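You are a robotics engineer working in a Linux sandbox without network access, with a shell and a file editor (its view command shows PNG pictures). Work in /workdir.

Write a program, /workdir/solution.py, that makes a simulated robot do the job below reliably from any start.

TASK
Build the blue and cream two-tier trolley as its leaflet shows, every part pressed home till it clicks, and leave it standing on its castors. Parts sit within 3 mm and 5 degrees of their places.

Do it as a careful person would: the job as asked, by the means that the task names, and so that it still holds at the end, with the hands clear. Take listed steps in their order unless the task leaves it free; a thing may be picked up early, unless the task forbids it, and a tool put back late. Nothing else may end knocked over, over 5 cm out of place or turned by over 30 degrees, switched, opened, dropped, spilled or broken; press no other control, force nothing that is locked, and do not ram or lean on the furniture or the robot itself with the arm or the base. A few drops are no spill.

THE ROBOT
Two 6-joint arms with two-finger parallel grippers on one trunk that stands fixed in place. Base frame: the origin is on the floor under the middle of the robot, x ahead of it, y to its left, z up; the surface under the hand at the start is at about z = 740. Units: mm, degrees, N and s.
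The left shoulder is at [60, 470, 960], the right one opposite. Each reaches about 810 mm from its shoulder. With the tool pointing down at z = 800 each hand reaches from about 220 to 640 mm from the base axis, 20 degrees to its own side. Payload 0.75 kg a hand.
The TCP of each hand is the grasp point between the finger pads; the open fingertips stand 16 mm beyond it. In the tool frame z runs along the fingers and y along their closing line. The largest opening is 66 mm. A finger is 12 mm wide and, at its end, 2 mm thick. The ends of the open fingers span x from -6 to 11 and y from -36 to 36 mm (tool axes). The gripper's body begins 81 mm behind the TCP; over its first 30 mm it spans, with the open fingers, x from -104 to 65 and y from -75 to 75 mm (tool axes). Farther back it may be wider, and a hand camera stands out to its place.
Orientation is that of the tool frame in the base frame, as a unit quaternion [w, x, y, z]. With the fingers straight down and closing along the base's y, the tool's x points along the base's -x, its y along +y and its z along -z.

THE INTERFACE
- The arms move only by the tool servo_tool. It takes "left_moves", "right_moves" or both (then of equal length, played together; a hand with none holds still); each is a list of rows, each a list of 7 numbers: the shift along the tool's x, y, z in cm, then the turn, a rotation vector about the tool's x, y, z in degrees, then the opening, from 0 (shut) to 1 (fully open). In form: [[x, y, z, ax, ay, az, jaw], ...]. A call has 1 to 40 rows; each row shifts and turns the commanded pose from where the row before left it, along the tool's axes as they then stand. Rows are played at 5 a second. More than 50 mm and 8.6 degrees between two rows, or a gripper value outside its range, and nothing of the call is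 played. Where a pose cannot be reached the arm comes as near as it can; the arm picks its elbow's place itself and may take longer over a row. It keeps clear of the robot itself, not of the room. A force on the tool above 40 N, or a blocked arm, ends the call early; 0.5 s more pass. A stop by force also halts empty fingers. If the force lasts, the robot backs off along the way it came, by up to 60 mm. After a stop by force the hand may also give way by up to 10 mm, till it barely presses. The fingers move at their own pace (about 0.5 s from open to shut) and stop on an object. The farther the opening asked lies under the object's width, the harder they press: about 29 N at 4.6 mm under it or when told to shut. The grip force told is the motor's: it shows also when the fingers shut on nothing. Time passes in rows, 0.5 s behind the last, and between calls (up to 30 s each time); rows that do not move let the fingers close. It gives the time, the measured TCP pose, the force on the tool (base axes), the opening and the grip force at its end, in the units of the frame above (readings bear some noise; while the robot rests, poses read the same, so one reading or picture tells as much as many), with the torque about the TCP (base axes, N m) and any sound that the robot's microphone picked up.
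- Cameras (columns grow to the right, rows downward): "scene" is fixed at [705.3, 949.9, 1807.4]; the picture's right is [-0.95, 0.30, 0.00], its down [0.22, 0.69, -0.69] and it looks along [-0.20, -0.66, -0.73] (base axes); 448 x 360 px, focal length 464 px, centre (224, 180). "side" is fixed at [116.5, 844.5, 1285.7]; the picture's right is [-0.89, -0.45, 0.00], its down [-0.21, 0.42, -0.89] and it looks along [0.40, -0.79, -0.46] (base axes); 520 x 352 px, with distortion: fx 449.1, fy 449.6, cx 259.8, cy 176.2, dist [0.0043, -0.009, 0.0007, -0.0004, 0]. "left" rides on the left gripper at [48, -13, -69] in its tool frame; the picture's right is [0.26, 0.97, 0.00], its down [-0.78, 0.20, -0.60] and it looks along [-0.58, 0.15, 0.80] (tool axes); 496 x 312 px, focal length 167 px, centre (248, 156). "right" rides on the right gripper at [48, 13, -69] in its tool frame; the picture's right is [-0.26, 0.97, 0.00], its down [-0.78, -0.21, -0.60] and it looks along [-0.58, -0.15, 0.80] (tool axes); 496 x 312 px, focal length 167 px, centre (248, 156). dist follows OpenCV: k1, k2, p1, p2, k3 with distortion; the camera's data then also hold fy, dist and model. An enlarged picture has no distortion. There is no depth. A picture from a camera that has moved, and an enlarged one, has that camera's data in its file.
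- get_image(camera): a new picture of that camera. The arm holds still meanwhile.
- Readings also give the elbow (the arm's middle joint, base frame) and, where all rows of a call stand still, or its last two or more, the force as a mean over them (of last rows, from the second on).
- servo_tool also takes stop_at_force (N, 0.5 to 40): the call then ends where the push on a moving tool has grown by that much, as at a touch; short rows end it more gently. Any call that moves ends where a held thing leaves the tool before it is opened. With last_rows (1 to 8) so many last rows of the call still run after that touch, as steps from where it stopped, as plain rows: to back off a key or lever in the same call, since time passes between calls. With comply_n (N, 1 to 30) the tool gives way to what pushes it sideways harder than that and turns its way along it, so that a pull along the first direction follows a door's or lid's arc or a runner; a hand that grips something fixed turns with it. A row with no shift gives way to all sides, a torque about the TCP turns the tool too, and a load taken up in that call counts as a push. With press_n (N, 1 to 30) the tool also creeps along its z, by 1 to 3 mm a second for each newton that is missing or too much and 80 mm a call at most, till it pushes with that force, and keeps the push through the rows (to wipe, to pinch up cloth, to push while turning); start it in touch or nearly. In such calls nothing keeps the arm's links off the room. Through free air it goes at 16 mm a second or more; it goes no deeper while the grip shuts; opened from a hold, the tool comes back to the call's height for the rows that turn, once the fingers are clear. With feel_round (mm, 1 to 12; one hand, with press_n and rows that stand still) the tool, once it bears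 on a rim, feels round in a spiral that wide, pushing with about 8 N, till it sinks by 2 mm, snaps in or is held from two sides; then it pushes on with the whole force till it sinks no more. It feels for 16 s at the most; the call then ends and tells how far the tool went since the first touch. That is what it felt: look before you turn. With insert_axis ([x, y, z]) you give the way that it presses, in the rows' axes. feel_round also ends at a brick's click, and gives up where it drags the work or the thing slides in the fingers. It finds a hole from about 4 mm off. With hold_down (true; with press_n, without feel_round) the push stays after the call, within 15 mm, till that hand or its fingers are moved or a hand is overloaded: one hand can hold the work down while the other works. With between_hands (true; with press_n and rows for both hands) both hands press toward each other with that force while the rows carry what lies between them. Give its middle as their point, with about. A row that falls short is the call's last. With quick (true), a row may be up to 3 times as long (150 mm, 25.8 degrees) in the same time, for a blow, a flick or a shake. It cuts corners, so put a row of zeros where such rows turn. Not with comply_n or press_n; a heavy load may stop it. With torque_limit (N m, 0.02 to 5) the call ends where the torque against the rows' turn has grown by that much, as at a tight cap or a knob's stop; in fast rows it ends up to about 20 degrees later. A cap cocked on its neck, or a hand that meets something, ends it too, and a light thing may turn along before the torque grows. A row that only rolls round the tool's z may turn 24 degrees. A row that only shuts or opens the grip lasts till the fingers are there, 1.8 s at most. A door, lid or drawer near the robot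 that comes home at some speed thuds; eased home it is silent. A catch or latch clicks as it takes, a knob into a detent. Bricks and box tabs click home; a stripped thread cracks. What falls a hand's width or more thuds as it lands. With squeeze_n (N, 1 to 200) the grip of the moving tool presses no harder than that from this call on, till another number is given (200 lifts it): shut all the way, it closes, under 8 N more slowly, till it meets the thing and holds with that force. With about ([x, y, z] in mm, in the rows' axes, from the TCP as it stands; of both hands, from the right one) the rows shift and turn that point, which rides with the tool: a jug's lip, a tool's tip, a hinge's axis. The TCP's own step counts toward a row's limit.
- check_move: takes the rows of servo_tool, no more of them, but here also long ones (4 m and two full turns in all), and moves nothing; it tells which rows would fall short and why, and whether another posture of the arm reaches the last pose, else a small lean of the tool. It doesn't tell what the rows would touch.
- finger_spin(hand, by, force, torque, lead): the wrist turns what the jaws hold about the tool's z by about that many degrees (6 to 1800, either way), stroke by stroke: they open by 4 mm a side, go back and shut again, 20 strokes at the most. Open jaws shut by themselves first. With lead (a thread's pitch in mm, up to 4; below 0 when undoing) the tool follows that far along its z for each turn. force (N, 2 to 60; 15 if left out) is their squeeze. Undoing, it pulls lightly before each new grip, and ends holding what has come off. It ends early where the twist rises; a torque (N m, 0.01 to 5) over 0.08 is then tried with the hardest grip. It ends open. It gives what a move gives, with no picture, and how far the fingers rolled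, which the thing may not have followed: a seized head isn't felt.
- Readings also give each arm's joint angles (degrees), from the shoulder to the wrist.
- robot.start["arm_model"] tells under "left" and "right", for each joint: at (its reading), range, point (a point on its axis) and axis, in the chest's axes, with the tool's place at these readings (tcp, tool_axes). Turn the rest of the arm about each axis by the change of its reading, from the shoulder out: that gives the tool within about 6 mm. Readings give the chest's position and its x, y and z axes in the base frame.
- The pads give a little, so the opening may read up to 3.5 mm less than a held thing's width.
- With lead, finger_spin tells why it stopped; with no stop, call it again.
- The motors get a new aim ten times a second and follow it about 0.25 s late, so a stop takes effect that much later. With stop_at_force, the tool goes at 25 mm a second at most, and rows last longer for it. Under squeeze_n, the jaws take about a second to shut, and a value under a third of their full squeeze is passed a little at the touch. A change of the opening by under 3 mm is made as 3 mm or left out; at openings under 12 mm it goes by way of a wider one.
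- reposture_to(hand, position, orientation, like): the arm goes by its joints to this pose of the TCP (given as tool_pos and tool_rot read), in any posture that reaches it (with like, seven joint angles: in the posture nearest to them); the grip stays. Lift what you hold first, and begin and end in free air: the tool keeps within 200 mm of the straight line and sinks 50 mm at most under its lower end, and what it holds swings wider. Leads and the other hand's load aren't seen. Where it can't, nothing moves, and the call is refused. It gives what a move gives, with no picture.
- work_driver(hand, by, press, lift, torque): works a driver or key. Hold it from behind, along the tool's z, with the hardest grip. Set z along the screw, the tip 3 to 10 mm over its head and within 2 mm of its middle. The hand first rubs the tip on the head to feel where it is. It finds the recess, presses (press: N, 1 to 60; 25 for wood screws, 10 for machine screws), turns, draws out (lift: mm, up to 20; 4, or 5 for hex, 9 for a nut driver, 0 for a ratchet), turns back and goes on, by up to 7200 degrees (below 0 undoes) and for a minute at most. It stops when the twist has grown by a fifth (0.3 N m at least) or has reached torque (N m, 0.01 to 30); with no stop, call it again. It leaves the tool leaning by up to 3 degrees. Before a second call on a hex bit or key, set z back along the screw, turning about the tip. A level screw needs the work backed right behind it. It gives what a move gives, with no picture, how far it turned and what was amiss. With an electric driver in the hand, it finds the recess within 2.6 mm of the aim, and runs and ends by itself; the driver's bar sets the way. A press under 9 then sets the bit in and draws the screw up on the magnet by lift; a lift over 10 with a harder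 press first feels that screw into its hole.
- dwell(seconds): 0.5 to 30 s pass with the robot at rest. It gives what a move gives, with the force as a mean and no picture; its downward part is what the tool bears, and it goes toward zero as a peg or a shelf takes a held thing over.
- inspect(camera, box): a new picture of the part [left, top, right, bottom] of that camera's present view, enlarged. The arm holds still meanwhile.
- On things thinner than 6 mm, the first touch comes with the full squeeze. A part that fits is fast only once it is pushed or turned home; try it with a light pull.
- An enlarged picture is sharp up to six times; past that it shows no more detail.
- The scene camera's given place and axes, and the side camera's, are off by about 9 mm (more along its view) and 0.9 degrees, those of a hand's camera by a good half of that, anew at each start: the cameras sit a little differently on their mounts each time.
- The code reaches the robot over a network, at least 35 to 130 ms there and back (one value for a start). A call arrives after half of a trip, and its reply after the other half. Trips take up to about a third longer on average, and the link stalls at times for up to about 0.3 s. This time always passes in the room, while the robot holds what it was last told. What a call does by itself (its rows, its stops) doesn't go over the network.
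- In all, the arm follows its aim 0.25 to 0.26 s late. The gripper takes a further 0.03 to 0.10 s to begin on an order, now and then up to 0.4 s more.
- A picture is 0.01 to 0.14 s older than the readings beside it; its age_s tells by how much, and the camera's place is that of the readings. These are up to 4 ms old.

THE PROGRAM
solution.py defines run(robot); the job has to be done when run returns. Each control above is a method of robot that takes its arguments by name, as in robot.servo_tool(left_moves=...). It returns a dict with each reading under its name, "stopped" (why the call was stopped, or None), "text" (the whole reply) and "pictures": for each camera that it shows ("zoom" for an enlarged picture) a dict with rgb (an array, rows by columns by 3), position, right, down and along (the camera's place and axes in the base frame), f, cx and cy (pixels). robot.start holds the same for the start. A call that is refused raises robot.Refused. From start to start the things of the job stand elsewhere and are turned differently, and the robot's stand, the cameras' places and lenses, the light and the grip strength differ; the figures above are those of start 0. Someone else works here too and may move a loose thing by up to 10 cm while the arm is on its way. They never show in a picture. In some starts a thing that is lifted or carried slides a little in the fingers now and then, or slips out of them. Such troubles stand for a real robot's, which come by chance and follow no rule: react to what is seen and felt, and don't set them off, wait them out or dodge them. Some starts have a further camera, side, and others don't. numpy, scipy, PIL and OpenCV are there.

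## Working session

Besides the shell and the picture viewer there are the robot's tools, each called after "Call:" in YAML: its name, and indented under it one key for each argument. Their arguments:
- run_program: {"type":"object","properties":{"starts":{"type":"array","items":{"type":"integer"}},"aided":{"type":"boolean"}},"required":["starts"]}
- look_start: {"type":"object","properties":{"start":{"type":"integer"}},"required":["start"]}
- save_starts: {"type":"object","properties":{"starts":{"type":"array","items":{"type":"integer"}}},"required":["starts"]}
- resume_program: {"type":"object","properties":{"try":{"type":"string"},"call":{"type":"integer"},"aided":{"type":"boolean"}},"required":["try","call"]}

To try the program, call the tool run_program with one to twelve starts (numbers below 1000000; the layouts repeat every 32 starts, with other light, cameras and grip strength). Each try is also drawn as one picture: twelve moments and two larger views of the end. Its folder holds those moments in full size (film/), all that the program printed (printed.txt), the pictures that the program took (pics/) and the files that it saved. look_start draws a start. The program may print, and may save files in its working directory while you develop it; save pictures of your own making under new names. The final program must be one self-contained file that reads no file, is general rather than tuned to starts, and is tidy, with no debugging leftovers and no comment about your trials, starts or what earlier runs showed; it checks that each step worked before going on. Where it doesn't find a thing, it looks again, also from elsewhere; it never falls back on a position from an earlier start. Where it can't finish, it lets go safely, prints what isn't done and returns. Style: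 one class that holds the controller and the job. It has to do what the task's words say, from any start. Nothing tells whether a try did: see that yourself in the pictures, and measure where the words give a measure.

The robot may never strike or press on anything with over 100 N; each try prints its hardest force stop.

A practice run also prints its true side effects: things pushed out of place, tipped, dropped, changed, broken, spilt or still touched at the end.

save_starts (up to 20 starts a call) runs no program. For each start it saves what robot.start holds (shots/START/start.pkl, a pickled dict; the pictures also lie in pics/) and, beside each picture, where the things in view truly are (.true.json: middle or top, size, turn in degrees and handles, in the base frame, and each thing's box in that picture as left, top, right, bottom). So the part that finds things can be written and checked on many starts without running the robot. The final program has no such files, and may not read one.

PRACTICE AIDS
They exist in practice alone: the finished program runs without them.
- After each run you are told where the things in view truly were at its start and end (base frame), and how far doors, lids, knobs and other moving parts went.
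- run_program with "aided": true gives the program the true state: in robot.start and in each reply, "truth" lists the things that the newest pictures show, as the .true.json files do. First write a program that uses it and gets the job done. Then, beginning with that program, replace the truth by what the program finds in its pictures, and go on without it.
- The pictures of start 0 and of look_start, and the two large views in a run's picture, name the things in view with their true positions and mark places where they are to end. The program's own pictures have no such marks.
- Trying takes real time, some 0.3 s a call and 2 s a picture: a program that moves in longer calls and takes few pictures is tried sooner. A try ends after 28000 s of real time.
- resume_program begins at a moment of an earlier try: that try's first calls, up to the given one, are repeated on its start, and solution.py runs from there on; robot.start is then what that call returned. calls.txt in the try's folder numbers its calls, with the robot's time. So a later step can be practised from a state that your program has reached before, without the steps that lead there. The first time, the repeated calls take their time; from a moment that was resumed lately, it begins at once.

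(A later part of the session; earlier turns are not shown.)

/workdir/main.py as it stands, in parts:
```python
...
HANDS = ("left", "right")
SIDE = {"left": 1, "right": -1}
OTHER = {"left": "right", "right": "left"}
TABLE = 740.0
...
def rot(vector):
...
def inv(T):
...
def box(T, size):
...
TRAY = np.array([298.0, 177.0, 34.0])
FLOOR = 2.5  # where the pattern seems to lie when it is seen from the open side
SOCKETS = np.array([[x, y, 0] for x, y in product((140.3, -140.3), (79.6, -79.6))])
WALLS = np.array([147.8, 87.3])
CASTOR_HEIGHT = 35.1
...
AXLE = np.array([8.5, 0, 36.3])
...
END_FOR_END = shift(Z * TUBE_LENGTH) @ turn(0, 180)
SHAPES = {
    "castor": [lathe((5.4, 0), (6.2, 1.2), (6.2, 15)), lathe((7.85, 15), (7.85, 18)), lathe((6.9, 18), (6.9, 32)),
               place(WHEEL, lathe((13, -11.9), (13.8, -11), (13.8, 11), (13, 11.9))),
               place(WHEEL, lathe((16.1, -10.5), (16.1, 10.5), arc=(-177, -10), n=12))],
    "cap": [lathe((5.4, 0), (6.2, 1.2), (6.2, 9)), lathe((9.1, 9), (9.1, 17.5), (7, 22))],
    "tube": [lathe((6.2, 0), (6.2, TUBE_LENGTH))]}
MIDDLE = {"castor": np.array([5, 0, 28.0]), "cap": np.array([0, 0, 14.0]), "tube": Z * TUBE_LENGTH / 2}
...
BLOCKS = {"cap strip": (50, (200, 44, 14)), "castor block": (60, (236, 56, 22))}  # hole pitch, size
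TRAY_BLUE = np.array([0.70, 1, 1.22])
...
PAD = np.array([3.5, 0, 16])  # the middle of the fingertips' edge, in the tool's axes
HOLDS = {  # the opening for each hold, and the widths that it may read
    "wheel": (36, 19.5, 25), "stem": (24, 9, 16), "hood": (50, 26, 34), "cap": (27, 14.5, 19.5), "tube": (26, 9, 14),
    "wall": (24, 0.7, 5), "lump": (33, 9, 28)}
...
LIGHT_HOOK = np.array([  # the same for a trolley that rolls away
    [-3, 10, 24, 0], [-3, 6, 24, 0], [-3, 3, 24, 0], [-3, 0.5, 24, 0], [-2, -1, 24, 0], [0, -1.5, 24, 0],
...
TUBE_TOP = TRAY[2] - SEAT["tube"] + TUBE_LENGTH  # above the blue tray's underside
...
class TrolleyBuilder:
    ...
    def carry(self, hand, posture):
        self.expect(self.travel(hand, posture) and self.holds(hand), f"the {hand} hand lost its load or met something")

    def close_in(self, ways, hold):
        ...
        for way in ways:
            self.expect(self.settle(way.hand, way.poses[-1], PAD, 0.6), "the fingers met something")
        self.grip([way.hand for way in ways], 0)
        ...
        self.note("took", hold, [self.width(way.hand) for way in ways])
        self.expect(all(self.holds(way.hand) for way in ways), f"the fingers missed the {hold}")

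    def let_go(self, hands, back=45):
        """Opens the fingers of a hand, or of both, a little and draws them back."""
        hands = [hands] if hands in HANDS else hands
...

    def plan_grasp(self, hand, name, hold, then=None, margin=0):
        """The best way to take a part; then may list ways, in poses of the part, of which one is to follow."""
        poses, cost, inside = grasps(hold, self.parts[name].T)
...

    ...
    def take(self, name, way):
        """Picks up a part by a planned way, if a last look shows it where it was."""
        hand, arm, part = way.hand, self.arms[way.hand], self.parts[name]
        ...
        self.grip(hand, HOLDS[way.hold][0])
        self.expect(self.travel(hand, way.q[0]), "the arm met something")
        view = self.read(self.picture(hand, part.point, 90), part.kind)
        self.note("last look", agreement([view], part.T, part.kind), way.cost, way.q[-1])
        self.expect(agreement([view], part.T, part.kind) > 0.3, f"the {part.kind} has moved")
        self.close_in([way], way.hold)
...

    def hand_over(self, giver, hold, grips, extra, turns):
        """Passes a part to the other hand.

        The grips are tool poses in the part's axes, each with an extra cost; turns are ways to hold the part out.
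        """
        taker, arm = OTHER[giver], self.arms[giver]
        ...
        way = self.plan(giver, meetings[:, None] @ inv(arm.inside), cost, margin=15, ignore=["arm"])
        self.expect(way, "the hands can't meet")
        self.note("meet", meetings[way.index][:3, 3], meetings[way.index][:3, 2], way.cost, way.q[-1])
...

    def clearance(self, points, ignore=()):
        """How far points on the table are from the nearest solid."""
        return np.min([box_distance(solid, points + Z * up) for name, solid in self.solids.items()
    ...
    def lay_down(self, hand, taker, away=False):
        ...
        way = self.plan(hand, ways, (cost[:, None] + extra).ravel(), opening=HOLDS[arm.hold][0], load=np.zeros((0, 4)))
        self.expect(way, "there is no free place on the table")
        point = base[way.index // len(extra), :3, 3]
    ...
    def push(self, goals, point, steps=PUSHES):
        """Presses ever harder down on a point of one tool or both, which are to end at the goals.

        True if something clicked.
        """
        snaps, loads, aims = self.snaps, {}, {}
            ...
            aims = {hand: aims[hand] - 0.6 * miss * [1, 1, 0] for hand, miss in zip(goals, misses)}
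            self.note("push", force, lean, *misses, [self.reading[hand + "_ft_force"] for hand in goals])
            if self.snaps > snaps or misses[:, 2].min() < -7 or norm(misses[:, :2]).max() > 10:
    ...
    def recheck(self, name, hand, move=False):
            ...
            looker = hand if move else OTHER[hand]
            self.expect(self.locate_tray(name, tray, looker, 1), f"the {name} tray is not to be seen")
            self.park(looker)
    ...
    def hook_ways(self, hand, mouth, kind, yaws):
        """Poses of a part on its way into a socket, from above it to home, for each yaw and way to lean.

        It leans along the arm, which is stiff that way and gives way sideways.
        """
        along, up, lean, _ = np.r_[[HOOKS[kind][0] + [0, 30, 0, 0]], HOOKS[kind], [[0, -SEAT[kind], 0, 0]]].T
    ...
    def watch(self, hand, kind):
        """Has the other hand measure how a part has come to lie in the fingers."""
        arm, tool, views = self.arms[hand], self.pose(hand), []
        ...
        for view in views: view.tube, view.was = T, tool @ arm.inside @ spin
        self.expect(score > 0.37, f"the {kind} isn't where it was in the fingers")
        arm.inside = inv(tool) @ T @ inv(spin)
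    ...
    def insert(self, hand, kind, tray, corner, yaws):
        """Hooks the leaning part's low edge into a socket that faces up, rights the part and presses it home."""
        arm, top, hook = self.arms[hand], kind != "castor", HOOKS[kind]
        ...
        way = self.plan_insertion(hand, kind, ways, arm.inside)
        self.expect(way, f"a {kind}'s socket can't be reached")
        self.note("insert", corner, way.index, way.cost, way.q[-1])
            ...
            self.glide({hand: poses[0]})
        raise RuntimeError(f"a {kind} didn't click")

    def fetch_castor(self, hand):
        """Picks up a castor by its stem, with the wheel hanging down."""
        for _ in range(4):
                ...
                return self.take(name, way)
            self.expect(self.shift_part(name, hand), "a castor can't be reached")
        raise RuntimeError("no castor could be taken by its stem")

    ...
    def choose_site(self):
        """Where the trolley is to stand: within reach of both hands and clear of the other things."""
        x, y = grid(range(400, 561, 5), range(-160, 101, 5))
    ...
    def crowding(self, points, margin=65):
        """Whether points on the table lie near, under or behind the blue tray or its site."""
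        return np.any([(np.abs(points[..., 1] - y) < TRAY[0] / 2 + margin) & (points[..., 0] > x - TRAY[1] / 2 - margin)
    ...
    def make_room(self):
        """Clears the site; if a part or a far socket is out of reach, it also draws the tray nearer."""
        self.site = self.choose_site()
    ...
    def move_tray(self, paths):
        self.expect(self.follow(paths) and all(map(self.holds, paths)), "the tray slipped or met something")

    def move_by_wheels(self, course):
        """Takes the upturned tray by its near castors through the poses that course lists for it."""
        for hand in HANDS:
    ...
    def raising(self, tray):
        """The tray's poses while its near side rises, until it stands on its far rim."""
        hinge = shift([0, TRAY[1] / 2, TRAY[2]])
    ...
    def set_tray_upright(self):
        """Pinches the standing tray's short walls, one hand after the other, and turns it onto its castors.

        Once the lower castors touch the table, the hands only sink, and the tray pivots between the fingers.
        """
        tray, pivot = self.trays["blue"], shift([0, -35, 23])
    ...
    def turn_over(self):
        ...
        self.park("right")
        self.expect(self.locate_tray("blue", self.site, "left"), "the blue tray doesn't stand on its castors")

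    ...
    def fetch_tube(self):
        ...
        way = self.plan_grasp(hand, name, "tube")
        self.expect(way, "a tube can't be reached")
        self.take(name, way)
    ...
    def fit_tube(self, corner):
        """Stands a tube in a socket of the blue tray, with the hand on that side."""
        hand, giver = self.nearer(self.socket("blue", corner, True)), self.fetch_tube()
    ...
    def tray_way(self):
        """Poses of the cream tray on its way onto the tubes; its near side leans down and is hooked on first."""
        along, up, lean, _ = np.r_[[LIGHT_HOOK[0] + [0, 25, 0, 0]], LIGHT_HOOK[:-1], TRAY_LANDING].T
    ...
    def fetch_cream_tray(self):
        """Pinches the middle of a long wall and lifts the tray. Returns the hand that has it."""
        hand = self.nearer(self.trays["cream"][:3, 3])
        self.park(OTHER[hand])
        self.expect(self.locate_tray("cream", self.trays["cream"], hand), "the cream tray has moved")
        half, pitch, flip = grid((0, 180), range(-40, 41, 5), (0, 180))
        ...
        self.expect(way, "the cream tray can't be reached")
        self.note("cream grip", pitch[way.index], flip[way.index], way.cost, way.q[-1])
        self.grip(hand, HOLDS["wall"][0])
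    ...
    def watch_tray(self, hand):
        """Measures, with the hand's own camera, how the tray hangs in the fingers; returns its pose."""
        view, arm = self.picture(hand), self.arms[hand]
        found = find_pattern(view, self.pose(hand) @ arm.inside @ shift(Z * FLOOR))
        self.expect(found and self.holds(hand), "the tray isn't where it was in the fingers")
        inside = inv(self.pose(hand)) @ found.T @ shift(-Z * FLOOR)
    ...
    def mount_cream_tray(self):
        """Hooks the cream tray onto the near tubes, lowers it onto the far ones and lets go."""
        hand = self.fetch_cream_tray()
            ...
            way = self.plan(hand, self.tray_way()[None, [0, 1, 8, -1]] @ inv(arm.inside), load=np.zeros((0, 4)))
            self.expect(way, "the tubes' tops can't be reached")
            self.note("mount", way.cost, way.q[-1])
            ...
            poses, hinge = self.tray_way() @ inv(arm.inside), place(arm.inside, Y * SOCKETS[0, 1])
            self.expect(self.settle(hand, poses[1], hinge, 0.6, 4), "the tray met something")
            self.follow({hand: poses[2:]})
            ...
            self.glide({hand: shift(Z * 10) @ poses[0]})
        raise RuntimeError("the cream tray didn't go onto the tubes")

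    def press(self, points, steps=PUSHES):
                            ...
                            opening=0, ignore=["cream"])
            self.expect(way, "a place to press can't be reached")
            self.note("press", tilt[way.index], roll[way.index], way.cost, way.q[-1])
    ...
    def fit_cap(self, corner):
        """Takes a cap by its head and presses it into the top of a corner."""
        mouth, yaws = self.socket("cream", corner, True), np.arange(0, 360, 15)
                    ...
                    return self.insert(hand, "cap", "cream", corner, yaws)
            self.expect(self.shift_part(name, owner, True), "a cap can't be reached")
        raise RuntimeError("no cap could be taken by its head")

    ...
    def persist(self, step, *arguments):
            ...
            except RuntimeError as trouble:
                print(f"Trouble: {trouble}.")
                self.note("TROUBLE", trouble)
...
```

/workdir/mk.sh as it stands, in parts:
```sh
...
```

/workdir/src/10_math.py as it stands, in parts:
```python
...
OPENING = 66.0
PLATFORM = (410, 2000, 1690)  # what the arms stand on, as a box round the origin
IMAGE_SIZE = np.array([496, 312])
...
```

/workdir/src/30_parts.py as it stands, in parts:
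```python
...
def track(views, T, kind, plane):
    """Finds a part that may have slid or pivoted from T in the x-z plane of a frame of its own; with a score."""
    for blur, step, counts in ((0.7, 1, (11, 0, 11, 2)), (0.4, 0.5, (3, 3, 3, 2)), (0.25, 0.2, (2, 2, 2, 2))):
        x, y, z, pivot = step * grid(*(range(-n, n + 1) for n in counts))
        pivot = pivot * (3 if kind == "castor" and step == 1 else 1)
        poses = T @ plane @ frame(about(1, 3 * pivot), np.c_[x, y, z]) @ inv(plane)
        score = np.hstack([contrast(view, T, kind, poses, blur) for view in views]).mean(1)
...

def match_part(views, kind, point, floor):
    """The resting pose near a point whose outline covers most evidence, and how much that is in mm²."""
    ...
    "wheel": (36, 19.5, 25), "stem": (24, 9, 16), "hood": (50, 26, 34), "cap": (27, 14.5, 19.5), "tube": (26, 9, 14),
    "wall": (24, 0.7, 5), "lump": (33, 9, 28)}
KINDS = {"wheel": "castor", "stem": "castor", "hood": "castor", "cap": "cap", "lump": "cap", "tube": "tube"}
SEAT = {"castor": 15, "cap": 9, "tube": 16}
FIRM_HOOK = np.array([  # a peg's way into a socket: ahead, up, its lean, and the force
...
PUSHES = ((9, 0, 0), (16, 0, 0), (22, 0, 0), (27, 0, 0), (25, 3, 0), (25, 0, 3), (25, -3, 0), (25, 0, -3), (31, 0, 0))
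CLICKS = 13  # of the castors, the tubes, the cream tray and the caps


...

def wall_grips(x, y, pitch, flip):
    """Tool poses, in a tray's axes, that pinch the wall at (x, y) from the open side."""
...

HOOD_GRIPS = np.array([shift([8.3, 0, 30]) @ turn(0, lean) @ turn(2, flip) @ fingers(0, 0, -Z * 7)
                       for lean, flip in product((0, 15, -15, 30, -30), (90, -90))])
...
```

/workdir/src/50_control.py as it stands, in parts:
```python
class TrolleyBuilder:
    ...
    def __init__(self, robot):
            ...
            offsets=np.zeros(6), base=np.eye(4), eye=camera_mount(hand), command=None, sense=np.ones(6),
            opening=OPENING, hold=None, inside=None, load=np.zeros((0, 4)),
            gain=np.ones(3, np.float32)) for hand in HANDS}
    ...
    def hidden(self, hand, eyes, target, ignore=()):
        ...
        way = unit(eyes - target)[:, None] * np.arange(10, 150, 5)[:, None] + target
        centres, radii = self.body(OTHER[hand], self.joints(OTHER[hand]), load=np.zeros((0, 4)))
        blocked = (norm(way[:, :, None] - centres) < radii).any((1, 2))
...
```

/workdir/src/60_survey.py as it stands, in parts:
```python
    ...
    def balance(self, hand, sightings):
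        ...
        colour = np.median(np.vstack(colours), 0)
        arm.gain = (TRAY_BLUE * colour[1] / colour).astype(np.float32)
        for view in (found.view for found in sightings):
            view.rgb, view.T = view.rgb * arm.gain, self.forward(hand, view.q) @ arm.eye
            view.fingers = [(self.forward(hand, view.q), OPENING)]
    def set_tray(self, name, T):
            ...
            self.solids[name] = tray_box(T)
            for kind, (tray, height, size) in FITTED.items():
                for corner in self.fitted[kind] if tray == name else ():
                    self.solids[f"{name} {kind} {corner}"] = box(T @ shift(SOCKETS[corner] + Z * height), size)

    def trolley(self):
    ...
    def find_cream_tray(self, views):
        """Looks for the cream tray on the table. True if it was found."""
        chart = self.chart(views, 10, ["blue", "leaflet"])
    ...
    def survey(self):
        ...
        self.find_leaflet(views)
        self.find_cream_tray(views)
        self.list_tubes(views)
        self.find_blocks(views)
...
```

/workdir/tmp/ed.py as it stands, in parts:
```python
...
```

View /workdir/start0/pics/000_scene.png

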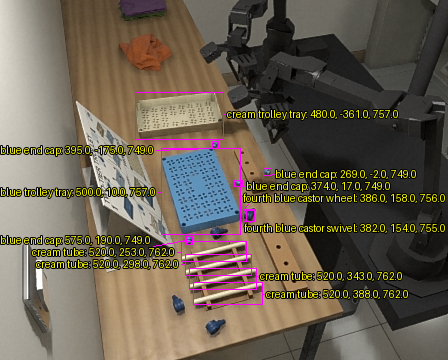

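```bash
cd /workdir && grep -h "last look" runs/052_start*/notes.txt | grep -v "^.*last look [0-9.-]* [0-9]" | cut -c1-160; cat > src/70_handle.py <<'E'

    # ------------------------------------------------------------ taking and leaving

    def holds(self, hand):
        """Whether the fingers stand as far apart as their hold should keep them."""
        hold = self.arms[hand].hold
        return hold is not None and HOLDS[hold][1] < self.width(hand) < HOLDS[hold][2]

    def laden(self, hand):
        """Whether the shut fingers have anything at all between them."""
        return self.arms[hand].hold is not None and self.width(hand) > HOLDS["wall"][1]

    def carry(self, hand, posture):
        self.expect(self.travel(hand, posture) and self.laden(hand), f"the {hand} hand lost its load or met something")

    def set_out(self, way, hold):
        """Opens the fingers for a hold and goes to the beginning of a planned way."""
        self.expect(way, f"a {hold} can't be reached")
        self.grip(way.hand, HOLDS[hold][0])
        self.expect(self.travel(way.hand, way.q[0]), "the arm met something")

    def close_in(self, goals, hold):
        """Takes one or both hands to their goals and shuts them."""
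        for hand, T in goals.items():
            self.expect(self.settle(hand, T, PAD, 0.6), "the fingers met something")
        self.grip(list(goals), 0)
        for hand in goals:
            self.arms[hand].hold = hold
        self.note("took", hold, [self.width(hand) for hand in goals])
        self.expect(all(map(self.holds, goals)), f"the fingers missed the {hold}")

    def let_go(self, hands, back=45):
        """Opens the fingers of a hand, or of both, a little and draws them back."""
        hands = [hands] if hands in HANDS else hands
        if self.arms[hands[0]].hold:
            self.grip(hands, HOLDS[self.arms[hands[0]].hold][0])
        for arm in map(self.arms.get, hands):
            arm.hold, arm.inside, arm.escape, arm.load = None, None, None, NO_LOAD
        self.glide({hand: self.pose(hand) @ shift(-Z * back) for hand in hands})

    def plan_grasp(self, hand, name, hold, then=None, margin=0):
        """The best way to take a part; then may list ways, in poses of the part, of which one is to follow."""
        poses, cost, inside = grasps(hold, self.parts[name].T)
        inside = np.broadcast_to(inside, poses.shape)
        if then is not None:
            cost = cost + self.effort(hand, then @ inv(inside)[:, None, None]).min(1)
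            cost += np.maximum(30 + 50 * inside[:, 2, 2], 0)
        way = self.plan(hand, approach(poses), cost, margin, opening=HOLDS[hold][0], ignore=[name, "arm"])
        if way:
            way.hold, way.inside = hold, inside[way.index]
        return way

    def best_grasp(self, name, holds, taker):
        """The best way for either hand, rather the taker, to take a part by one of the holds; or None."""
        for margin in (0, -3, -7):
            ways = [way for hand in HANDS for hold in holds if (way := self.plan_grasp(hand, name, hold, margin=margin))]
            self.note("grasps", self.parts[name].point, taker, [(way.hand, way.hold, int(way.cost)) for way in ways])
            if ways:
                return min(ways, key=lambda way: way.cost + 30 * (way.hold == "stem") + 150 * (way.hand != taker))
        return None

    def keep_grip(self, hand, goal, inside):
        """Notes how a part lies in the fingers, which were meant to be at the goal and have centred it."""
        miss = inv(self.pose(hand)) @ goal
        self.arms[hand].inside = frame(about(1, rotvec(miss[:3, :3])[1]), miss[:3, 3] * [1, 0, 1]) @ inside

    def keep_load(self, hand):
        """Makes what a hand holds count in its need for room."""
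        arm = self.arms[hand]
        self.expect(self.holds(hand), f"the load slipped out of the {hand} hand")
        spheres = np.array(LOADS.get(arm.hold, LOADS.get(KINDS.get(arm.hold))))
        arm.load = np.c_[place(arm.inside, spheres[:, :3]), spheres[:, 3]]

    def take(self, name, way):
        """Picks up a part by a planned way, if a last look shows it where it was."""
        hand, part = way.hand, self.parts[name]
        self.park(OTHER[hand])
        self.set_out(way, way.hold)
        view = self.read(self.picture(hand, part.point, 90), part.kind)
        self.note("last look", part.kind, agreement([view], part.T, part.kind), support([view], part.T, part.kind), way.cost, way.q[-1])
        self.expect(agreement([view], part.T, part.kind) > 0.3, f"the {part.kind} has moved")
        self.close_in({hand: way.poses[-1]}, way.hold)
        self.keep_grip(hand, way.poses[-1], way.inside)
        self.forget(name)
        self.glide({hand: shift(Z * 55) @ self.pose(hand)})
        self.keep_load(hand)

    def watch(self, hand):
        """Has the other hand measure how a part has come to lie in the fingers."""
        arm, tool = self.arms[hand], self.pose(hand)
        T, kind = tool @ arm.inside, KINDS[arm.hold]
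        side = tool[:3, 1] * np.sign(tool[:3, 1] @ (self.arms[OTHER[hand]].shoulder - T[:3, 3]))
        direction = unit((side + (0.4 if kind == "tube" else 1.5) * tool[:3, 2]) * [1, 1, 0]) + 0.6 * Z
        views = self.look_round(2, OTHER[hand], place(T, Z * 8), 180, 70, direction=direction, ignore=self.trays)
        self.park(OTHER[hand])
        if views:
            for view in views:
                view.covered = self.covered(view)
            T, score = track(views, T, kind, frame(arm.inside[:3, :3].T))
            self.note("watch", kind, len(views), score, (inv(tool) @ T)[:3, 3] - arm.inside[:3, 3], rotvec((inv(tool) @ T @ inv(arm.inside))[:3, :3]))
            for view in views: view.tube, view.was, view.kind = T, tool @ arm.inside, kind  # note
            self.expect(score > 0.37, f"the {kind} isn't where it was in the fingers")
            arm.inside = inv(tool) @ T

    def receive(self, hand, hold, grips, extra):
        """Shuts a hand on the part that the other holds out. True if it has the part as planned."""
        def part():
            return self.pose(OTHER[hand]) @ self.arms[OTHER[hand]].inside

        self.grip(hand, HOLDS[hold][0])
        way = self.plan(hand, approach(part() @ grips, (90, 0)), extra, ignore=["arm"])
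        self.expect(way and self.travel(hand, way.q[0]), "the hands can't meet")
        grip = grips[way.index]
        self.settle(hand, part() @ grip @ shift(-Z * 30), PAD, 1.5)
        self.settle(hand, part() @ grip, PAD, 0.6)
        self.note("taker", way.cost, way.q[-1], place(inv(self.pose(hand)) @ part() @ grip, PAD) - PAD)
        if norm(place(self.pose(hand), PAD) - place(part() @ grip, PAD)) > 3:
            return False
        self.grip(hand, 0)
        self.arms[hand].hold = hold
        self.note("handed", self.width(hand), place(inv(self.pose(hand)) @ part() @ grip, PAD) - PAD, rotvec((inv(self.pose(hand)) @ part() @ grip)[:3, :3]))
        if self.holds(hand):
            self.keep_grip(hand, part() @ grip, inv(grip))
        return self.holds(hand)

    def hand_over(self, giver, hold, grips, extra, turns):
        """Passes a part to the other hand.

        The grips are tool poses in the part's axes, each with an extra cost; turns are ways to hold the part out.
        """
        taker = OTHER[giver]
        x, y, index = grid((330, 380, 430), (-80, 0, 80), range(len(turns)))
        meetings = frame(turns[index.astype(int)], np.c_[x, y, 0 * x + TABLE + 170])
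        cost = (self.effort(taker, approach(meetings[:, None] @ grips, (90, 0))) + extra).min(1) + np.abs(y) / 20
        self.park(taker)
        way = self.plan(giver, meetings[:, None] @ inv(self.arms[giver].inside), cost, margin=15, ignore=["arm"])
        self.expect(way, "the hands can't meet")
        self.note("meet", meetings[way.index][:3, 3], meetings[way.index][:3, 2], way.cost, way.q[-1])
        self.carry(giver, way.q[0])
        for _ in range(3):
            if self.receive(taker, hold, grips, extra):
                self.let_go(giver, 80)
                return self.keep_load(taker)
            self.let_go(taker, 80)
            self.watch(giver)
        raise RuntimeError("a part could not be handed over")

    def clearance(self, points, ignore=()):
        """How far points on the table are from the nearest solid."""
        return np.min([box_distance(solid, points + Z * up) for name, solid in self.solids.items()
                       for up in (3, 20, 50) if name not in ignore], 0)

    def free_places(self, hand, taker, kind, away):
        """Frames on the table where one hand may lay a part for the taker to get, and their costs."""
        half, pitch, along = LYING[kind]
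        spots = self.spots[norm(self.spots - self.arms[hand].shoulder) < 720]
        if away:
            spots = spots[~self.crowding(spots, 75)]
        worth = (np.minimum(self.clearance(spots), 70) - norm(spots - self.pose(hand)[:3, 3]) / 30
                 - np.maximum(norm(spots - self.arms[taker].shoulder) - 540, 0) / 3
                 - np.maximum(norm(spots - self.arms[hand].shoulder) - 560, 0) / 5
                 - sum(np.maximum(50 - norm(spots - point), 0) for point in self.relays))
        spot, yaw = grid(np.argsort(-worth)[:120:3], range(0, 360, 20)).astype(int)
        places = frame(about(2, yaw), spots[spot])
        line = place(places, np.outer(np.linspace(-half, half, 7), X))
        off_table = cKDTree(self.spots).query(line)[0].max(1) > 40
        cost = 3 * np.maximum(30 - self.clearance(line).min(1), 0) + 300 * off_table - worth[spot]
        again = places[:, None] @ fingers(pitch, np.array([0, 180]), [along, 0, 6])
        q = self.inverse(taker, again.reshape(-1, 4, 4), self.home(taker))
        free = self.room(taker, q, 26, NO_LOAD, ["arm", "table"]) > 6
        return places, cost + np.minimum(np.where(free, strain(q), np.inf).reshape(-1, 2).min(1), 100)

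    def lay_down(self, hand, taker, away=False):
        """Lays a held part on a free place where the taker can get it well; if asked, away from the trolley's site."""
        arm, kind = self.arms[hand], KINDS[self.arms[hand].hold]
        places, cost = self.free_places(hand, taker, kind, away)
        moves, extra = lowering(arm.hold, arm.inside)
        ways = (places[:, None, None] @ moves @ inv(arm.inside)).reshape(-1, *moves.shape[1:])
        way = self.plan(hand, ways, (cost[:, None] + extra).ravel(), opening=HOLDS[arm.hold][0], load=NO_LOAD)
        self.expect(way, "there is no free place on the table")
        point, T = places[way.index // len(extra), :3, 3], way.poses[-1] @ arm.inside
        self.note("lay", point, heading(places[way.index // len(extra), :3, 0]), way.cost, way.q[-1])
        self.carry(hand, way.q[0])
        self.settle(hand, way.poses[1], tolerance=1.5)
        self.follow({hand: np.concatenate([between(a, b, 3) for a, b in zip(way.poses[1:], way.poses[2:])])})
        self.let_go(hand)
        self.relays.append(point)
        self.register(kind, point + Z * 10, T if kind == "tube" else None)

    def shift_part(self, name, taker, away=False):
        """Moves a castor or cap to where the taker can get it well. Returns the hand that laid it down, if one could.

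        If asked, the taker's own hand lays it away from the trolley's site.
        """
        T = self.parts[name].T
        holds = ["wheel"] * int(abs(T[2, 1]) < 0.6 and len(self.relays) % 4 < 3) + ["stem"] * int(slope(T) < 40)
        way = self.best_grasp(name, ["cap", "lump"] if self.parts[name].kind == "cap" else holds or ["wheel"], taker)
        if not way:
            return None
        self.take(name, way)
        hand = way.hand
        if hand != taker and way.hold == "stem" and len(self.relays) > 1:
            self.pass_castor(hand)
            hand = taker
        self.lay_down(hand, taker, away and hand == taker)
        return hand

    # ------------------------------------------------------------ pressing parts home

    def push(self, goals, point):
        """Presses ever harder down on a point of one tool or both, which are to end at the goals.

        True if something clicked.
        """
        snaps, loads, aims = self.snaps, {}, {}
        for hand, T in goals.items():
            q = self.joints(hand)
            self.swing(hand, q)
            loads[hand], aims[hand] = torques(q + self.arms[hand].offsets, point, -Z), place(T, point)
        for force, *lean in PUSHES:
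            commands = {}
            for hand, T in goals.items():
                q = self.inverse(hand, frame(rot([*lean, 0]) @ T[:3, :3], aims[hand]) @ shift(-point))
                commands[hand] = [command_for(q, np.clip(loads[hand] / 0.08, -1, 1), force * loads[hand])]
            if np.isnan(list(commands.values())).any() or any(self.arms[hand].command is None for hand in goals):
                break
            self.play(commands)
            misses = np.array([place(self.pose(hand), point) - place(T, point) for hand, T in goals.items()])
            aims = {hand: aims[hand] - 0.6 * miss * [1, 1, 0] for hand, miss in zip(goals, misses)}
            self.note("push", force, lean, *misses, [self.reading[hand + "_ft_force"] for hand in goals])
            if self.snaps > snaps or misses[:, 2].min() < -7 or norm(misses[:, :2]).max() > 10:
                break
        for hand in goals:
            self.swing(hand, self.joints(hand))
        return self.snaps > snaps

    def press(self, points):
        """Presses down on a point of the trolley for each hand, with shut fingers."""
        goals = {}
        self.park(*HANDS)
        for hand, point in points.items():
            yaw, tilt, roll = grid(range(0, 360, 20), range(0, 41, 10), (0, 90, 180, 270))
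            poses = frame(pointing(yaw, tilt, roll), point) @ shift(-PAD)
            way = self.plan(hand, shift(np.outer([60, 10], Z)) @ poses[:, None], tilt / 3 + 10 * (roll % 180 == 0), 3,
                            opening=0, ignore=self.trolley())
            self.expect(way, "a place to press can't be reached")
            self.note("press", tilt[way.index], roll[way.index], way.cost, way.q[-1])
            self.grip(hand, 0)
            self.expect(self.travel(hand, way.q[0]) and self.settle(hand, way.poses[1], PAD, 1), "the hand met something")
            goals[hand] = poses[way.index]
        self.glide(goals, 3)
        self.push({hand: shift(-2 * Z) @ T for hand, T in goals.items()}, PAD)
        self.glide({hand: shift(Z * 60) @ self.pose(hand) for hand in goals})

    def recheck(self, name, hand):
        """Has a hand measure a tray again, and parks it."""
        self.expect(self.locate_tray(name, self.trays[name], hand), f"the {name} tray is not to be seen")
        self.park(hand)

    def socket(self, kind, corner):
        """The mouth of the socket for a part."""
        return place(self.trays[FITTED[kind][0]], SOCKETS[corner] + Z * TRAY[2] * (kind != "castor"))

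    def hook_ways(self, hand, kind, corner, yaws):
        """Poses of a part on its way into a socket, from above it to home, for each yaw and way to lean.

        It leans along the arm, which is stiff that way and gives way sideways.
        """
        along, up, lean, _ = np.r_[[HOOKS[kind][0] + [0, 30, 0, 0]], HOOKS[kind], [[0, -SEAT[kind], 0, 0]]].T
        mouth, ways = self.socket(kind, corner), []
        toward = unit((self.arms[hand].shoulder - mouth) * [1, 1, 0])
        for ahead in (toward,) if kind == "castor" else (toward, -toward):
            path = frame(rot(np.outer(lean, np.cross(Z, ahead))), mouth + np.outer(along, ahead) + np.outer(up, Z))
            ways.append(path @ turn(2, yaws)[:, None])
        return np.concatenate(ways)

    def plan_insertion(self, hand, kind, ways, inside, cost=0):
        return self.plan(hand, ways[:, [0, 1, 8, 11, -1]] @ inv(inside), cost, margin=0 if kind == "tube" else -2,
                         opening=HOLDS["hood" if kind == "castor" else kind][0], load=NO_LOAD)

    def insert(self, hand, kind, corner, yaws=YAWS):
        """Hooks the leaning part's low edge into a socket that faces up, rights the part and presses it home."""
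        arm, tray = self.arms[hand], FITTED[kind][0]
        for attempt in range(4):
            self.park(hand)
            self.recheck(tray, OTHER[hand])
            mouth, ways = self.socket(kind, corner), self.hook_ways(hand, kind, corner, yaws)
            way = self.plan_insertion(hand, kind, ways, arm.inside, 8 * attempt * self.random.random(len(ways)))
            self.expect(way, f"a {kind}'s socket can't be reached")
            self.note("insert", kind, corner, way.index, way.cost, way.q[-1])
            self.carry(hand, way.q[0])
            path = ways[way.index]
            if attempt or kind != "castor" or self.always_watch:
                self.settle(hand, shift(Z * 10) @ path[1] @ inv(arm.inside), tolerance=3)
                self.watch(hand)
            poses, tip, snaps = path @ inv(arm.inside), arm.inside[:3, 3], self.snaps
            self.expect(self.settle(hand, poses[1], tip, 0.7) and self.holds(hand), f"the {kind} slipped or met something")
            self.follow({hand: poses[2:-1]}, np.outer(HOOKS[kind][1:, 3], -Z), tip)
            gone = place(self.pose(hand), tip) - mouth
            self.note("hooked", gone, self.width(hand))
            along = shift(gone * [1, 1, 0])
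            if self.snaps > snaps or gone[2] < -4.5 and self.push({hand: along @ poses[-1]}, tip):
                self.fitted[kind].add(corner)
                self.relays.clear()
                self.set_tray(tray, along @ self.trays[tray])
                return self.let_go(hand)
            self.swing(hand, self.joints(hand))
            self.glide({hand: shift(Z * (mouth[2] + 35 - place(self.pose(hand), tip)[2])) @ self.pose(hand)}, 5)
        raise RuntimeError(f"a {kind} didn't click")

    always_watch = False  # note

    # ------------------------------------------------------------ the castors

    def fetch_castor(self, hand):
        """Picks up a castor by its stem, with the wheel hanging down."""
        for _ in range(6):
            name = self.find("castor", hand)
            T = self.parts[name].T
            way = 20 < slope(T) < 42 and T[2, 0] < -0.7 and self.plan_grasp(hand, name, "stem")
            if way and way.cost < 70 + 30 * len(self.relays):
                return self.take(name, way)
            self.expect(self.shift_part(name, hand), "a castor can't be reached")
        raise RuntimeError("no castor could be taken by its stem")

    def pass_castor(self, giver, extra=0):
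        """One hand holds a castor out by its stem, and the other takes it across the hood."""
        yaw, tilt = grid(-SIDE[giver] * np.arange(30, 151, 15), (45, 59))
        self.hand_over(giver, "hood", HOOD_GRIPS, extra + 60 * (1 + HOOD_GRIPS[:, 2, 2]), about(2, yaw) @ about(1, tilt))

    def fit_castor(self, corner):
        """Presses a castor into the upturned blue tray; the near ones trail toward the robot."""
        if corner in self.fitted["castor"]:
            return
        hand = self.nearer(self.socket("castor", corner))
        trails = YAWS if SOCKETS[corner, 1] > 0 else np.array([heading(-self.trays["blue"][:3, 1])])
        self.fetch_castor(OTHER[hand])
        ends = self.hook_ways(hand, "castor", corner, trails)[:, [0, -1]]
        self.pass_castor(OTHER[hand], self.effort(hand, ends @ HOOD_GRIPS[:, None, None]).min(1))
        self.insert(hand, "castor", corner, trails)

    # ------------------------------------------------------------ turning the tray over

    def choose_site(self):
        """Where the trolley is to stand: within reach of both hands and clear of the other things."""
        x, y = grid(range(400, 561, 5), range(-160, 101, 5))
        sites = frame(about(2, 90), np.c_[x, y, 0 * x + TABLE + CASTOR_HEIGHT])
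        outline = place(sites, flat(grid(np.linspace(-149, 149, 21), np.linspace(-88, 88, 11)).T, 5 - CASTOR_HEIGHT))
        gaps = {name: box_distance(solid, outline).min(1) for name, solid in self.solids.items()
                if name not in self.trolley() + self.loose("castor") + self.loose("cap")}
        elbow_room = np.min([gap for name, gap in gaps.items() if name not in BLOCKS], 0)
        reach = np.max([norm(place(sites, SOCKETS[corner]) - self.arms[hand].shoulder)
                        for hand, corner in zip(HANDS, (1, 3))], 0)
        cost = (x / 4 + np.maximum(reach - 600, 0) ** 2 / 60 + 10 * np.maximum(27 - np.min(list(gaps.values()), 0), 0)
                + np.maximum(80 - elbow_room, 0) ** 2 / 60)
        self.note("site", sites[cost.argmin(), :3, 3], cost.min())
        return sites[cost.argmin()]

    def crowding(self, points, margin=65):
        """Whether points on the table lie near, under or behind the blue tray or its site."""
        return np.any([(np.abs(points[..., 1] - y) < TRAY[0] / 2 + margin) & (points[..., 0] > x - TRAY[1] / 2 - margin)
                       for x, y in (self.site[:2, 3], self.trays["blue"][:2, 3])], 0)

    def misplaced(self, share):
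        """Yields the small parts that are in the trolley's way, each with the hand that should have it.

        If the caps are to be shared, two belong within easy reach of each hand.
        """
        caps = sorted(self.loose("cap"), key=lambda name: self.parts[name].point[1])
        takers = dict(zip(caps, ["right", "right", "left", "left"])) if share else {}
        for name in caps + self.loose("castor"):
            point = self.parts[name].point
            taker = takers.get(name, self.nearer(point))
            if self.crowding(point) or taker != self.nearer(point) and norm(point - self.arms[taker].shoulder) > 640:
                yield name, taker

    def clear_site(self):
        """Moves the misplaced parts. Returns the places of those that could not be reached."""
        stuck, share = [], True
        for count in range(18):
            share = share and count < 12 and len(self.relays) < 3
            pending = [(name, taker) for name, taker in self.misplaced(share)
                       if all(norm(self.parts[name].point - point) > 10 for point in stuck)]
            if not pending:
                break
            name, taker = pending[0]
            name = self.examine(name, self.nearer(self.parts[name].point))
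            hand = name and self.shift_part(name, taker, True)
            if hand == taker:
                self.relays.clear()
            elif name and not hand:
                stuck.append(self.parts[name].point)
        self.relays.clear()
        return stuck

    def make_room(self):
        """Clears the site; if a part or a far socket is out of reach, it also draws the tray nearer."""
        self.find_trolley()
        self.site = self.choose_site()
        stuck, tray = self.clear_site(), self.trays["blue"]
        mouths = place(tray, SOCKETS)
        if not stuck and max(norm(mouth - self.arms[self.nearer(mouth)].shoulder) for mouth in mouths) < 700:
            return
        x, y = grid(np.arange(0, min(self.site[0, 3] - 30 - tray[0, 3], -1), -5), range(-100, 101, 5))
        moves = np.c_[x, y, 0 * x]
        goals = frame(about(2, 90) @ about(0, 180), tray[:3, 3] + moves)
        outlines = place(goals, flat(grid(np.linspace(-149, 149, 31), (-88, 0, 88)).T, 26))
        gaps = [self.clearance(outlines - moves[:, None] * back, self.trolley()) for back in (0, 0.4)]
        cost = x + np.abs(goals[:, 1, 3]) / 2 + 20 * np.maximum(10 - np.min(gaps, (0, 2)), 0)
        for point in stuck:
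            cost -= np.minimum([box_distance(tray_box(goal), point) for goal in goals], 90)
        self.note("slide", goals[cost.argmin(), :3, 3], cost.min())
        self.move_by_wheels(lambda tray: np.r_[[tray], between(tray, goals[cost.argmin()], 15)])
        self.let_go(HANDS)
        self.find_trolley()
        self.site = self.choose_site()
        self.clear_site()

    def reach_for_wheel(self, hand, axles):
        """Goes over a fitted castor whose axle is to pass through some upright frames. Returns the tool's path."""
        pitch, flip = grid(range(-55, 1, 5), (0, 180))
        paths = axles @ turn(1, pitch)[:, None] @ fingers(0, flip, -10 * Z)[:, None]
        way = self.plan(hand, np.concatenate([approach(paths[:, 0], (60, 25)), paths[:, ::4], paths[:, -1:]], 1),
                        pitch ** 2 / 150, opening=HOLDS["fitted castor"][0], ignore=self.trolley() + ["arm"])
        self.set_out(way, "fitted castor")
        self.note("wheel", pitch[way.index], way.cost, way.q[-1])
        return paths[way.index]

    def straighten(self, hand):
        """Turns the near castor on that side until it trails toward the robot."""
        for _ in range(4):
            seat = self.trays["blue"] @ shift(near_socket(hand) + Z * SEAT["castor"]) @ turn(0, 180) @ turn(2, 90)
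            views = self.look_round(2, hand, place(seat, AXLE), 160, 70, ignore=self.trolley())
            for view in views:
                view.covered = self.covered(view)
                view.seat = seat  # note
            angle = swivel(views, seat) if views else 0
            self.note("swivel", hand, angle)
            if abs(angle) < 25:
                return self.park(hand)
            angles = np.linspace(angle, angle - np.clip(angle, -100, 100), 21)
            path = self.reach_for_wheel(hand, seat @ turn(2, angles) @ shift(AXLE) @ turn(2, 180))
            self.close_in({hand: path[0]}, "fitted castor")
            self.follow({hand: path[1:]})
            self.let_go(hand)
            self.recheck("blue", hand)
        raise RuntimeError("a castor would not turn")

    def move_tray(self, paths):
        self.expect(self.follow(paths) and all(map(self.holds, paths)), "the tray slipped or met something")

    def move_by_wheels(self, course):
        """Takes the upturned tray by its near castors through the poses that course lists for it."""
        self.find_trolley()
        self.park(*HANDS)
        for hand in HANDS:
            self.straighten(hand)
        poses, paths = course(self.trays["blue"]), {}
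        for hand in HANDS:
            axles = place(poses, near_socket(hand) + [0, -AXLE[0], SEAT["castor"] - AXLE[2]])
            axles[16:, 2] -= 1.5
            paths[hand] = self.reach_for_wheel(hand, frame(about(2, heading(poses[:, :3, 0]) - 90), axles))
        self.close_in({hand: path[0] for hand, path in paths.items()}, "fitted castor")
        for hand, path in paths.items():
            self.arms[hand].escape = path[::-1]
        self.move_tray({hand: path[1:] for hand, path in paths.items()})
        self.set_tray("blue", poses[-1])

    def raising(self, tray):
        """The tray's poses while its near side rises, until it stands on its far rim."""
        hinge = shift([0, TRAY[1] / 2, TRAY[2]])
        edge = place(tray, hinge[:3, 3])
        drawn = frame(about(2, 90) @ about(0, 180), [min(520, edge[0] - 35), (edge[1] + self.site[1, 3]) / 2, TABLE])
        bases = np.r_[[tray @ hinge], between(tray @ hinge, drawn, 15), [drawn] * 8]
        return bases @ turn(0, 3.0 * np.arange(len(bases))) @ inv(hinge)

    def set_tray_upright(self):
        """Pinches the standing tray's short walls, one hand after the other, and turns it onto its castors.

        Once the lower castors touch the table, the hands only sink, and the tray pivots between the fingers.
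        """
        tray, pivot = self.trays["blue"], shift([0, -35, 23])
        poses = between(tray, self.site, 28)
        to_turn = norm(rotvec(poses[:, :3, :3] @ self.site[:3, :3].T))
        lowest = np.minimum(place(poses, [0, TRAY[1] / 2, TRAY[2]])[:, 2], place(poses, [0, 88, -21.3])[:, 2] - 13.8)
        poses[:, 2, 3] += TABLE - lowest + np.interp(range(28), [0, 2, 6, 10], [4, 8, 8, -1])
        pitch, flip, lag = grid(range(15, 41, 5), (0, 180), (30, 40, 50, 60, 68))
        held = poses @ pivot @ turn(0, np.minimum(to_turn - lag[:, None], 0)) @ inv(pivot)
        for hand, arm in self.arms.items():
            self.let_go(hand, 60)
            grips = wall_grips(0 * lag + WALLS[0] * SIDE[hand], pivot[1, 3] + 11 * np.tan(np.radians(pitch)), -pitch, flip)
            way = self.plan(hand, np.concatenate([approach(tray @ grips, (60, 0)), held @ grips[:, None]], 1),
                            np.where(lag - pitch > 39, np.inf, (pitch + lag) / 3),
                            opening=HOLDS["wall"][0], ignore=self.trolley() + ["arm"])
            self.expect(way and self.travel(hand, way.q[0]), "the tray's wall can't be reached")
            self.note("pinch", pitch[way.index], flip[way.index], lag[way.index], way.cost, way.q[1], way.q[-1])
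            self.grip(hand, HOLDS["wall"][0])
            self.close_in({hand: way.poses[1]}, "wall")
            arm.escape = held[way.index] @ inv(tray) @ self.pose(hand)
        self.set_tray("blue", self.site)
        self.move_tray({hand: arm.escape for hand, arm in self.arms.items()})
        self.let_go(HANDS)

    def turn_over(self):
        if self.trays["blue"][2, 2] < 0:
            self.make_room()
            self.move_by_wheels(self.raising)
            self.set_tray_upright()
            self.find_trolley()
        self.expect(self.trays["blue"][2, 2] > 0, "the blue tray doesn't stand on its castors")

    def roll_home(self):
        """If the trolley has strayed from its site, pinches its near wall and rolls it back."""
        name = "cream" if self.stacked else "blue"
        home = self.site @ shift(Z * STOREY * self.stacked)
        if norm(place(self.trays[name], SOCKETS) - place(home, SOCKETS)).max() < 45:
            return
        self.find_trolley()
        self.park(*HANDS)
        tray, hand = self.trays[name], self.nearer(self.trays[name][:3, 3] + home[:3, 3] * Y)
        grips, extra = long_wall_grips()
        extra = extra + self.effort(hand, home @ grips[:, None])
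        way = self.plan(hand, approach(tray @ grips, (70, 0)), extra, opening=HOLDS["wall"][0], ignore=[name])
        self.note("roll home", tray[:3, 3], home[:3, 3], way and way.cost)
        if way:
            self.set_out(way, "wall")
            self.close_in({hand: way.poses[-1]}, "wall")
            self.glide({hand: home @ inv(tray) @ self.pose(hand)}, 4)
            self.set_tray(name, home)
            self.let_go(hand, 70)
            self.recheck(name, hand)

    # ------------------------------------------------------------ the tubes

    def fit_tube(self, corner):
        """Stands a tube in a socket of the blue tray, with the hand on that side."""
        if corner in self.fitted["tube"]:
            return
        self.roll_home()
        name, hand = self.find_tube(), self.nearer(self.socket("tube", corner))
        way = self.best_grasp(name, ["tube"], self.nearer(self.parts[name].point))
        self.expect(way, "a tube can't be reached")
        self.take(name, way)
        if way.hand != hand:
            giver = self.arms[way.hand]
            giver.inside = giver.inside @ END_FOR_END
            side, pitch, flip = grid(range(-60, 61, 30), (10, 20, 30), (0, 180))
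            grips = turn(2, heading(giver.inside[2, :3]) + side) @ tube_grips(55, pitch, flip, 10)
            ends = self.hook_ways(hand, "tube", corner, YAWS)[:, [0, -1]]
            extra = self.effort(hand, ends @ grips[:, None, None]).min(1) + 30 - pitch
            yaw, tilt, spin = grid(range(0, 360, 45), (0, 45, 90, 135, 180), range(0, 360, 45))
            self.hand_over(way.hand, "tube", grips, extra, about(2, yaw) @ about(1, tilt) @ about(2, spin))
        self.insert(hand, "tube", corner)

    # ------------------------------------------------------------ the cream tray

    def tray_way(self):
        """Poses of the cream tray on its way onto the tubes; its near side leans down and is hooked on first."""
        along, up, lean, _ = np.r_[[LIGHT_HOOK[0] + [0, 25, 0, 0]], LIGHT_HOOK[:-1], TRAY_LANDING].T
        hinge = Y * SOCKETS[0, 1]
        return (self.trays["blue"] @ shift(hinge + Z * TUBE_TOP) @ turn(0, -lean)
                @ shift(np.outer(up, Z) - np.outer(along, Y) - hinge))

    def fetch_cream_tray(self):
        """Pinches the middle of a long wall and lifts the tray. Returns the hand that has it."""
        self.park(*HANDS)
        seen = self.locate_tray("cream", self.trays["cream"], self.nearer(self.trays["cream"][:3, 3]))
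        self.expect(seen or self.find_cream_tray(self.scan(1)), "the cream tray is not to be seen")
        hand = self.nearer(self.trays["cream"][:3, 3])
        grips, extra = long_wall_grips()
        extra = extra + self.effort(hand, self.tray_way()[[0, -1]] @ grips[:, None])
        trays = self.trays["cream"] @ turn(2, np.array([0, 180]))
        way = self.plan(hand, approach(np.concatenate(trays[:, None] @ grips), (70, 0)), np.tile(extra, 2),
                        opening=HOLDS["wall"][0], ignore=["cream", "arm"])
        self.park(OTHER[hand])
        self.set_out(way, "wall")
        self.note("cream grip", way.index, way.cost, way.q[-1])
        tray = self.trays["cream"] = trays[way.index // len(grips)]
        found = find_pattern(self.picture(hand), tray @ shift(Z * FLOOR))
        self.note("last look tray", found and (len(found.points), found.lead, (inv(tray) @ found.T)[:3, 3]))
        self.expect(found and norm(found.T[:3, 3] - tray[:3, 3]) < 7, "the cream tray has moved")
        self.close_in({hand: way.poses[-1]}, "wall")
        self.arms[hand].inside = inv(self.pose(hand)) @ tray
        del self.solids["cream"]
        self.glide({hand: shift(Z * 90) @ self.pose(hand)})
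        self.keep_load(hand)
        return hand

    def put_back(self, hand):
        """Sets the cream tray down where it lay."""
        poses = shift(np.outer([90, 1], Z)) @ self.trays["cream"] @ inv(self.arms[hand].inside)
        way = self.plan(hand, poses[None], load=NO_LOAD, ignore=["cream"])
        self.expect(way, "the cream tray can't be put back")
        self.carry(hand, way.q[0])
        self.glide({hand: poses[1]}, 5)
        self.let_go(hand, 70)
        self.set_tray("cream", self.trays["cream"])

    def watch_tray(self, hand):
        """Measures, with the hand's own camera, how the tray hangs in the fingers; returns its pose."""
        view, arm = self.picture(hand), self.arms[hand]
        found = find_pattern(view, self.pose(hand) @ arm.inside @ shift(Z * FLOOR))
        self.expect(found and self.holds(hand), "the tray isn't where it was in the fingers")
        inside = inv(self.pose(hand)) @ found.T @ shift(-Z * FLOOR)
        self.note("in hand", len(found.points), found.lead, (inv(arm.inside) @ inside)[:3, 3], rotvec((inv(arm.inside) @ inside)[:3, :3]))
        arm.inside = inside
        self.keep_load(hand)
        return self.pose(hand) @ inside

    def mount_cream_tray(self):
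        """Hooks the cream tray onto the near tubes, lowers it onto the far ones and lets go."""
        if self.stacked:
            return
        self.roll_home()
        hand = self.fetch_cream_tray()
        arm, waiting = self.arms[hand], self.joints(hand)
        for _ in range(4):
            self.watch_tray(hand)
            self.recheck("blue", OTHER[hand])
            way = self.plan(hand, self.tray_way()[None, [0, 1, 8, -1]] @ inv(arm.inside), load=NO_LOAD)
            self.expect(way, "the tubes' tops can't be reached")
            self.note("mount", way.cost, way.q[-1])
            self.carry(hand, way.q[0])
            self.watch_tray(hand)
            poses, hinge = self.tray_way() @ inv(arm.inside), place(arm.inside, Y * SOCKETS[0, 1])
            self.expect(self.settle(hand, poses[1], hinge, 0.6, 4), "the tray met something")
            self.follow({hand: poses[2:]})
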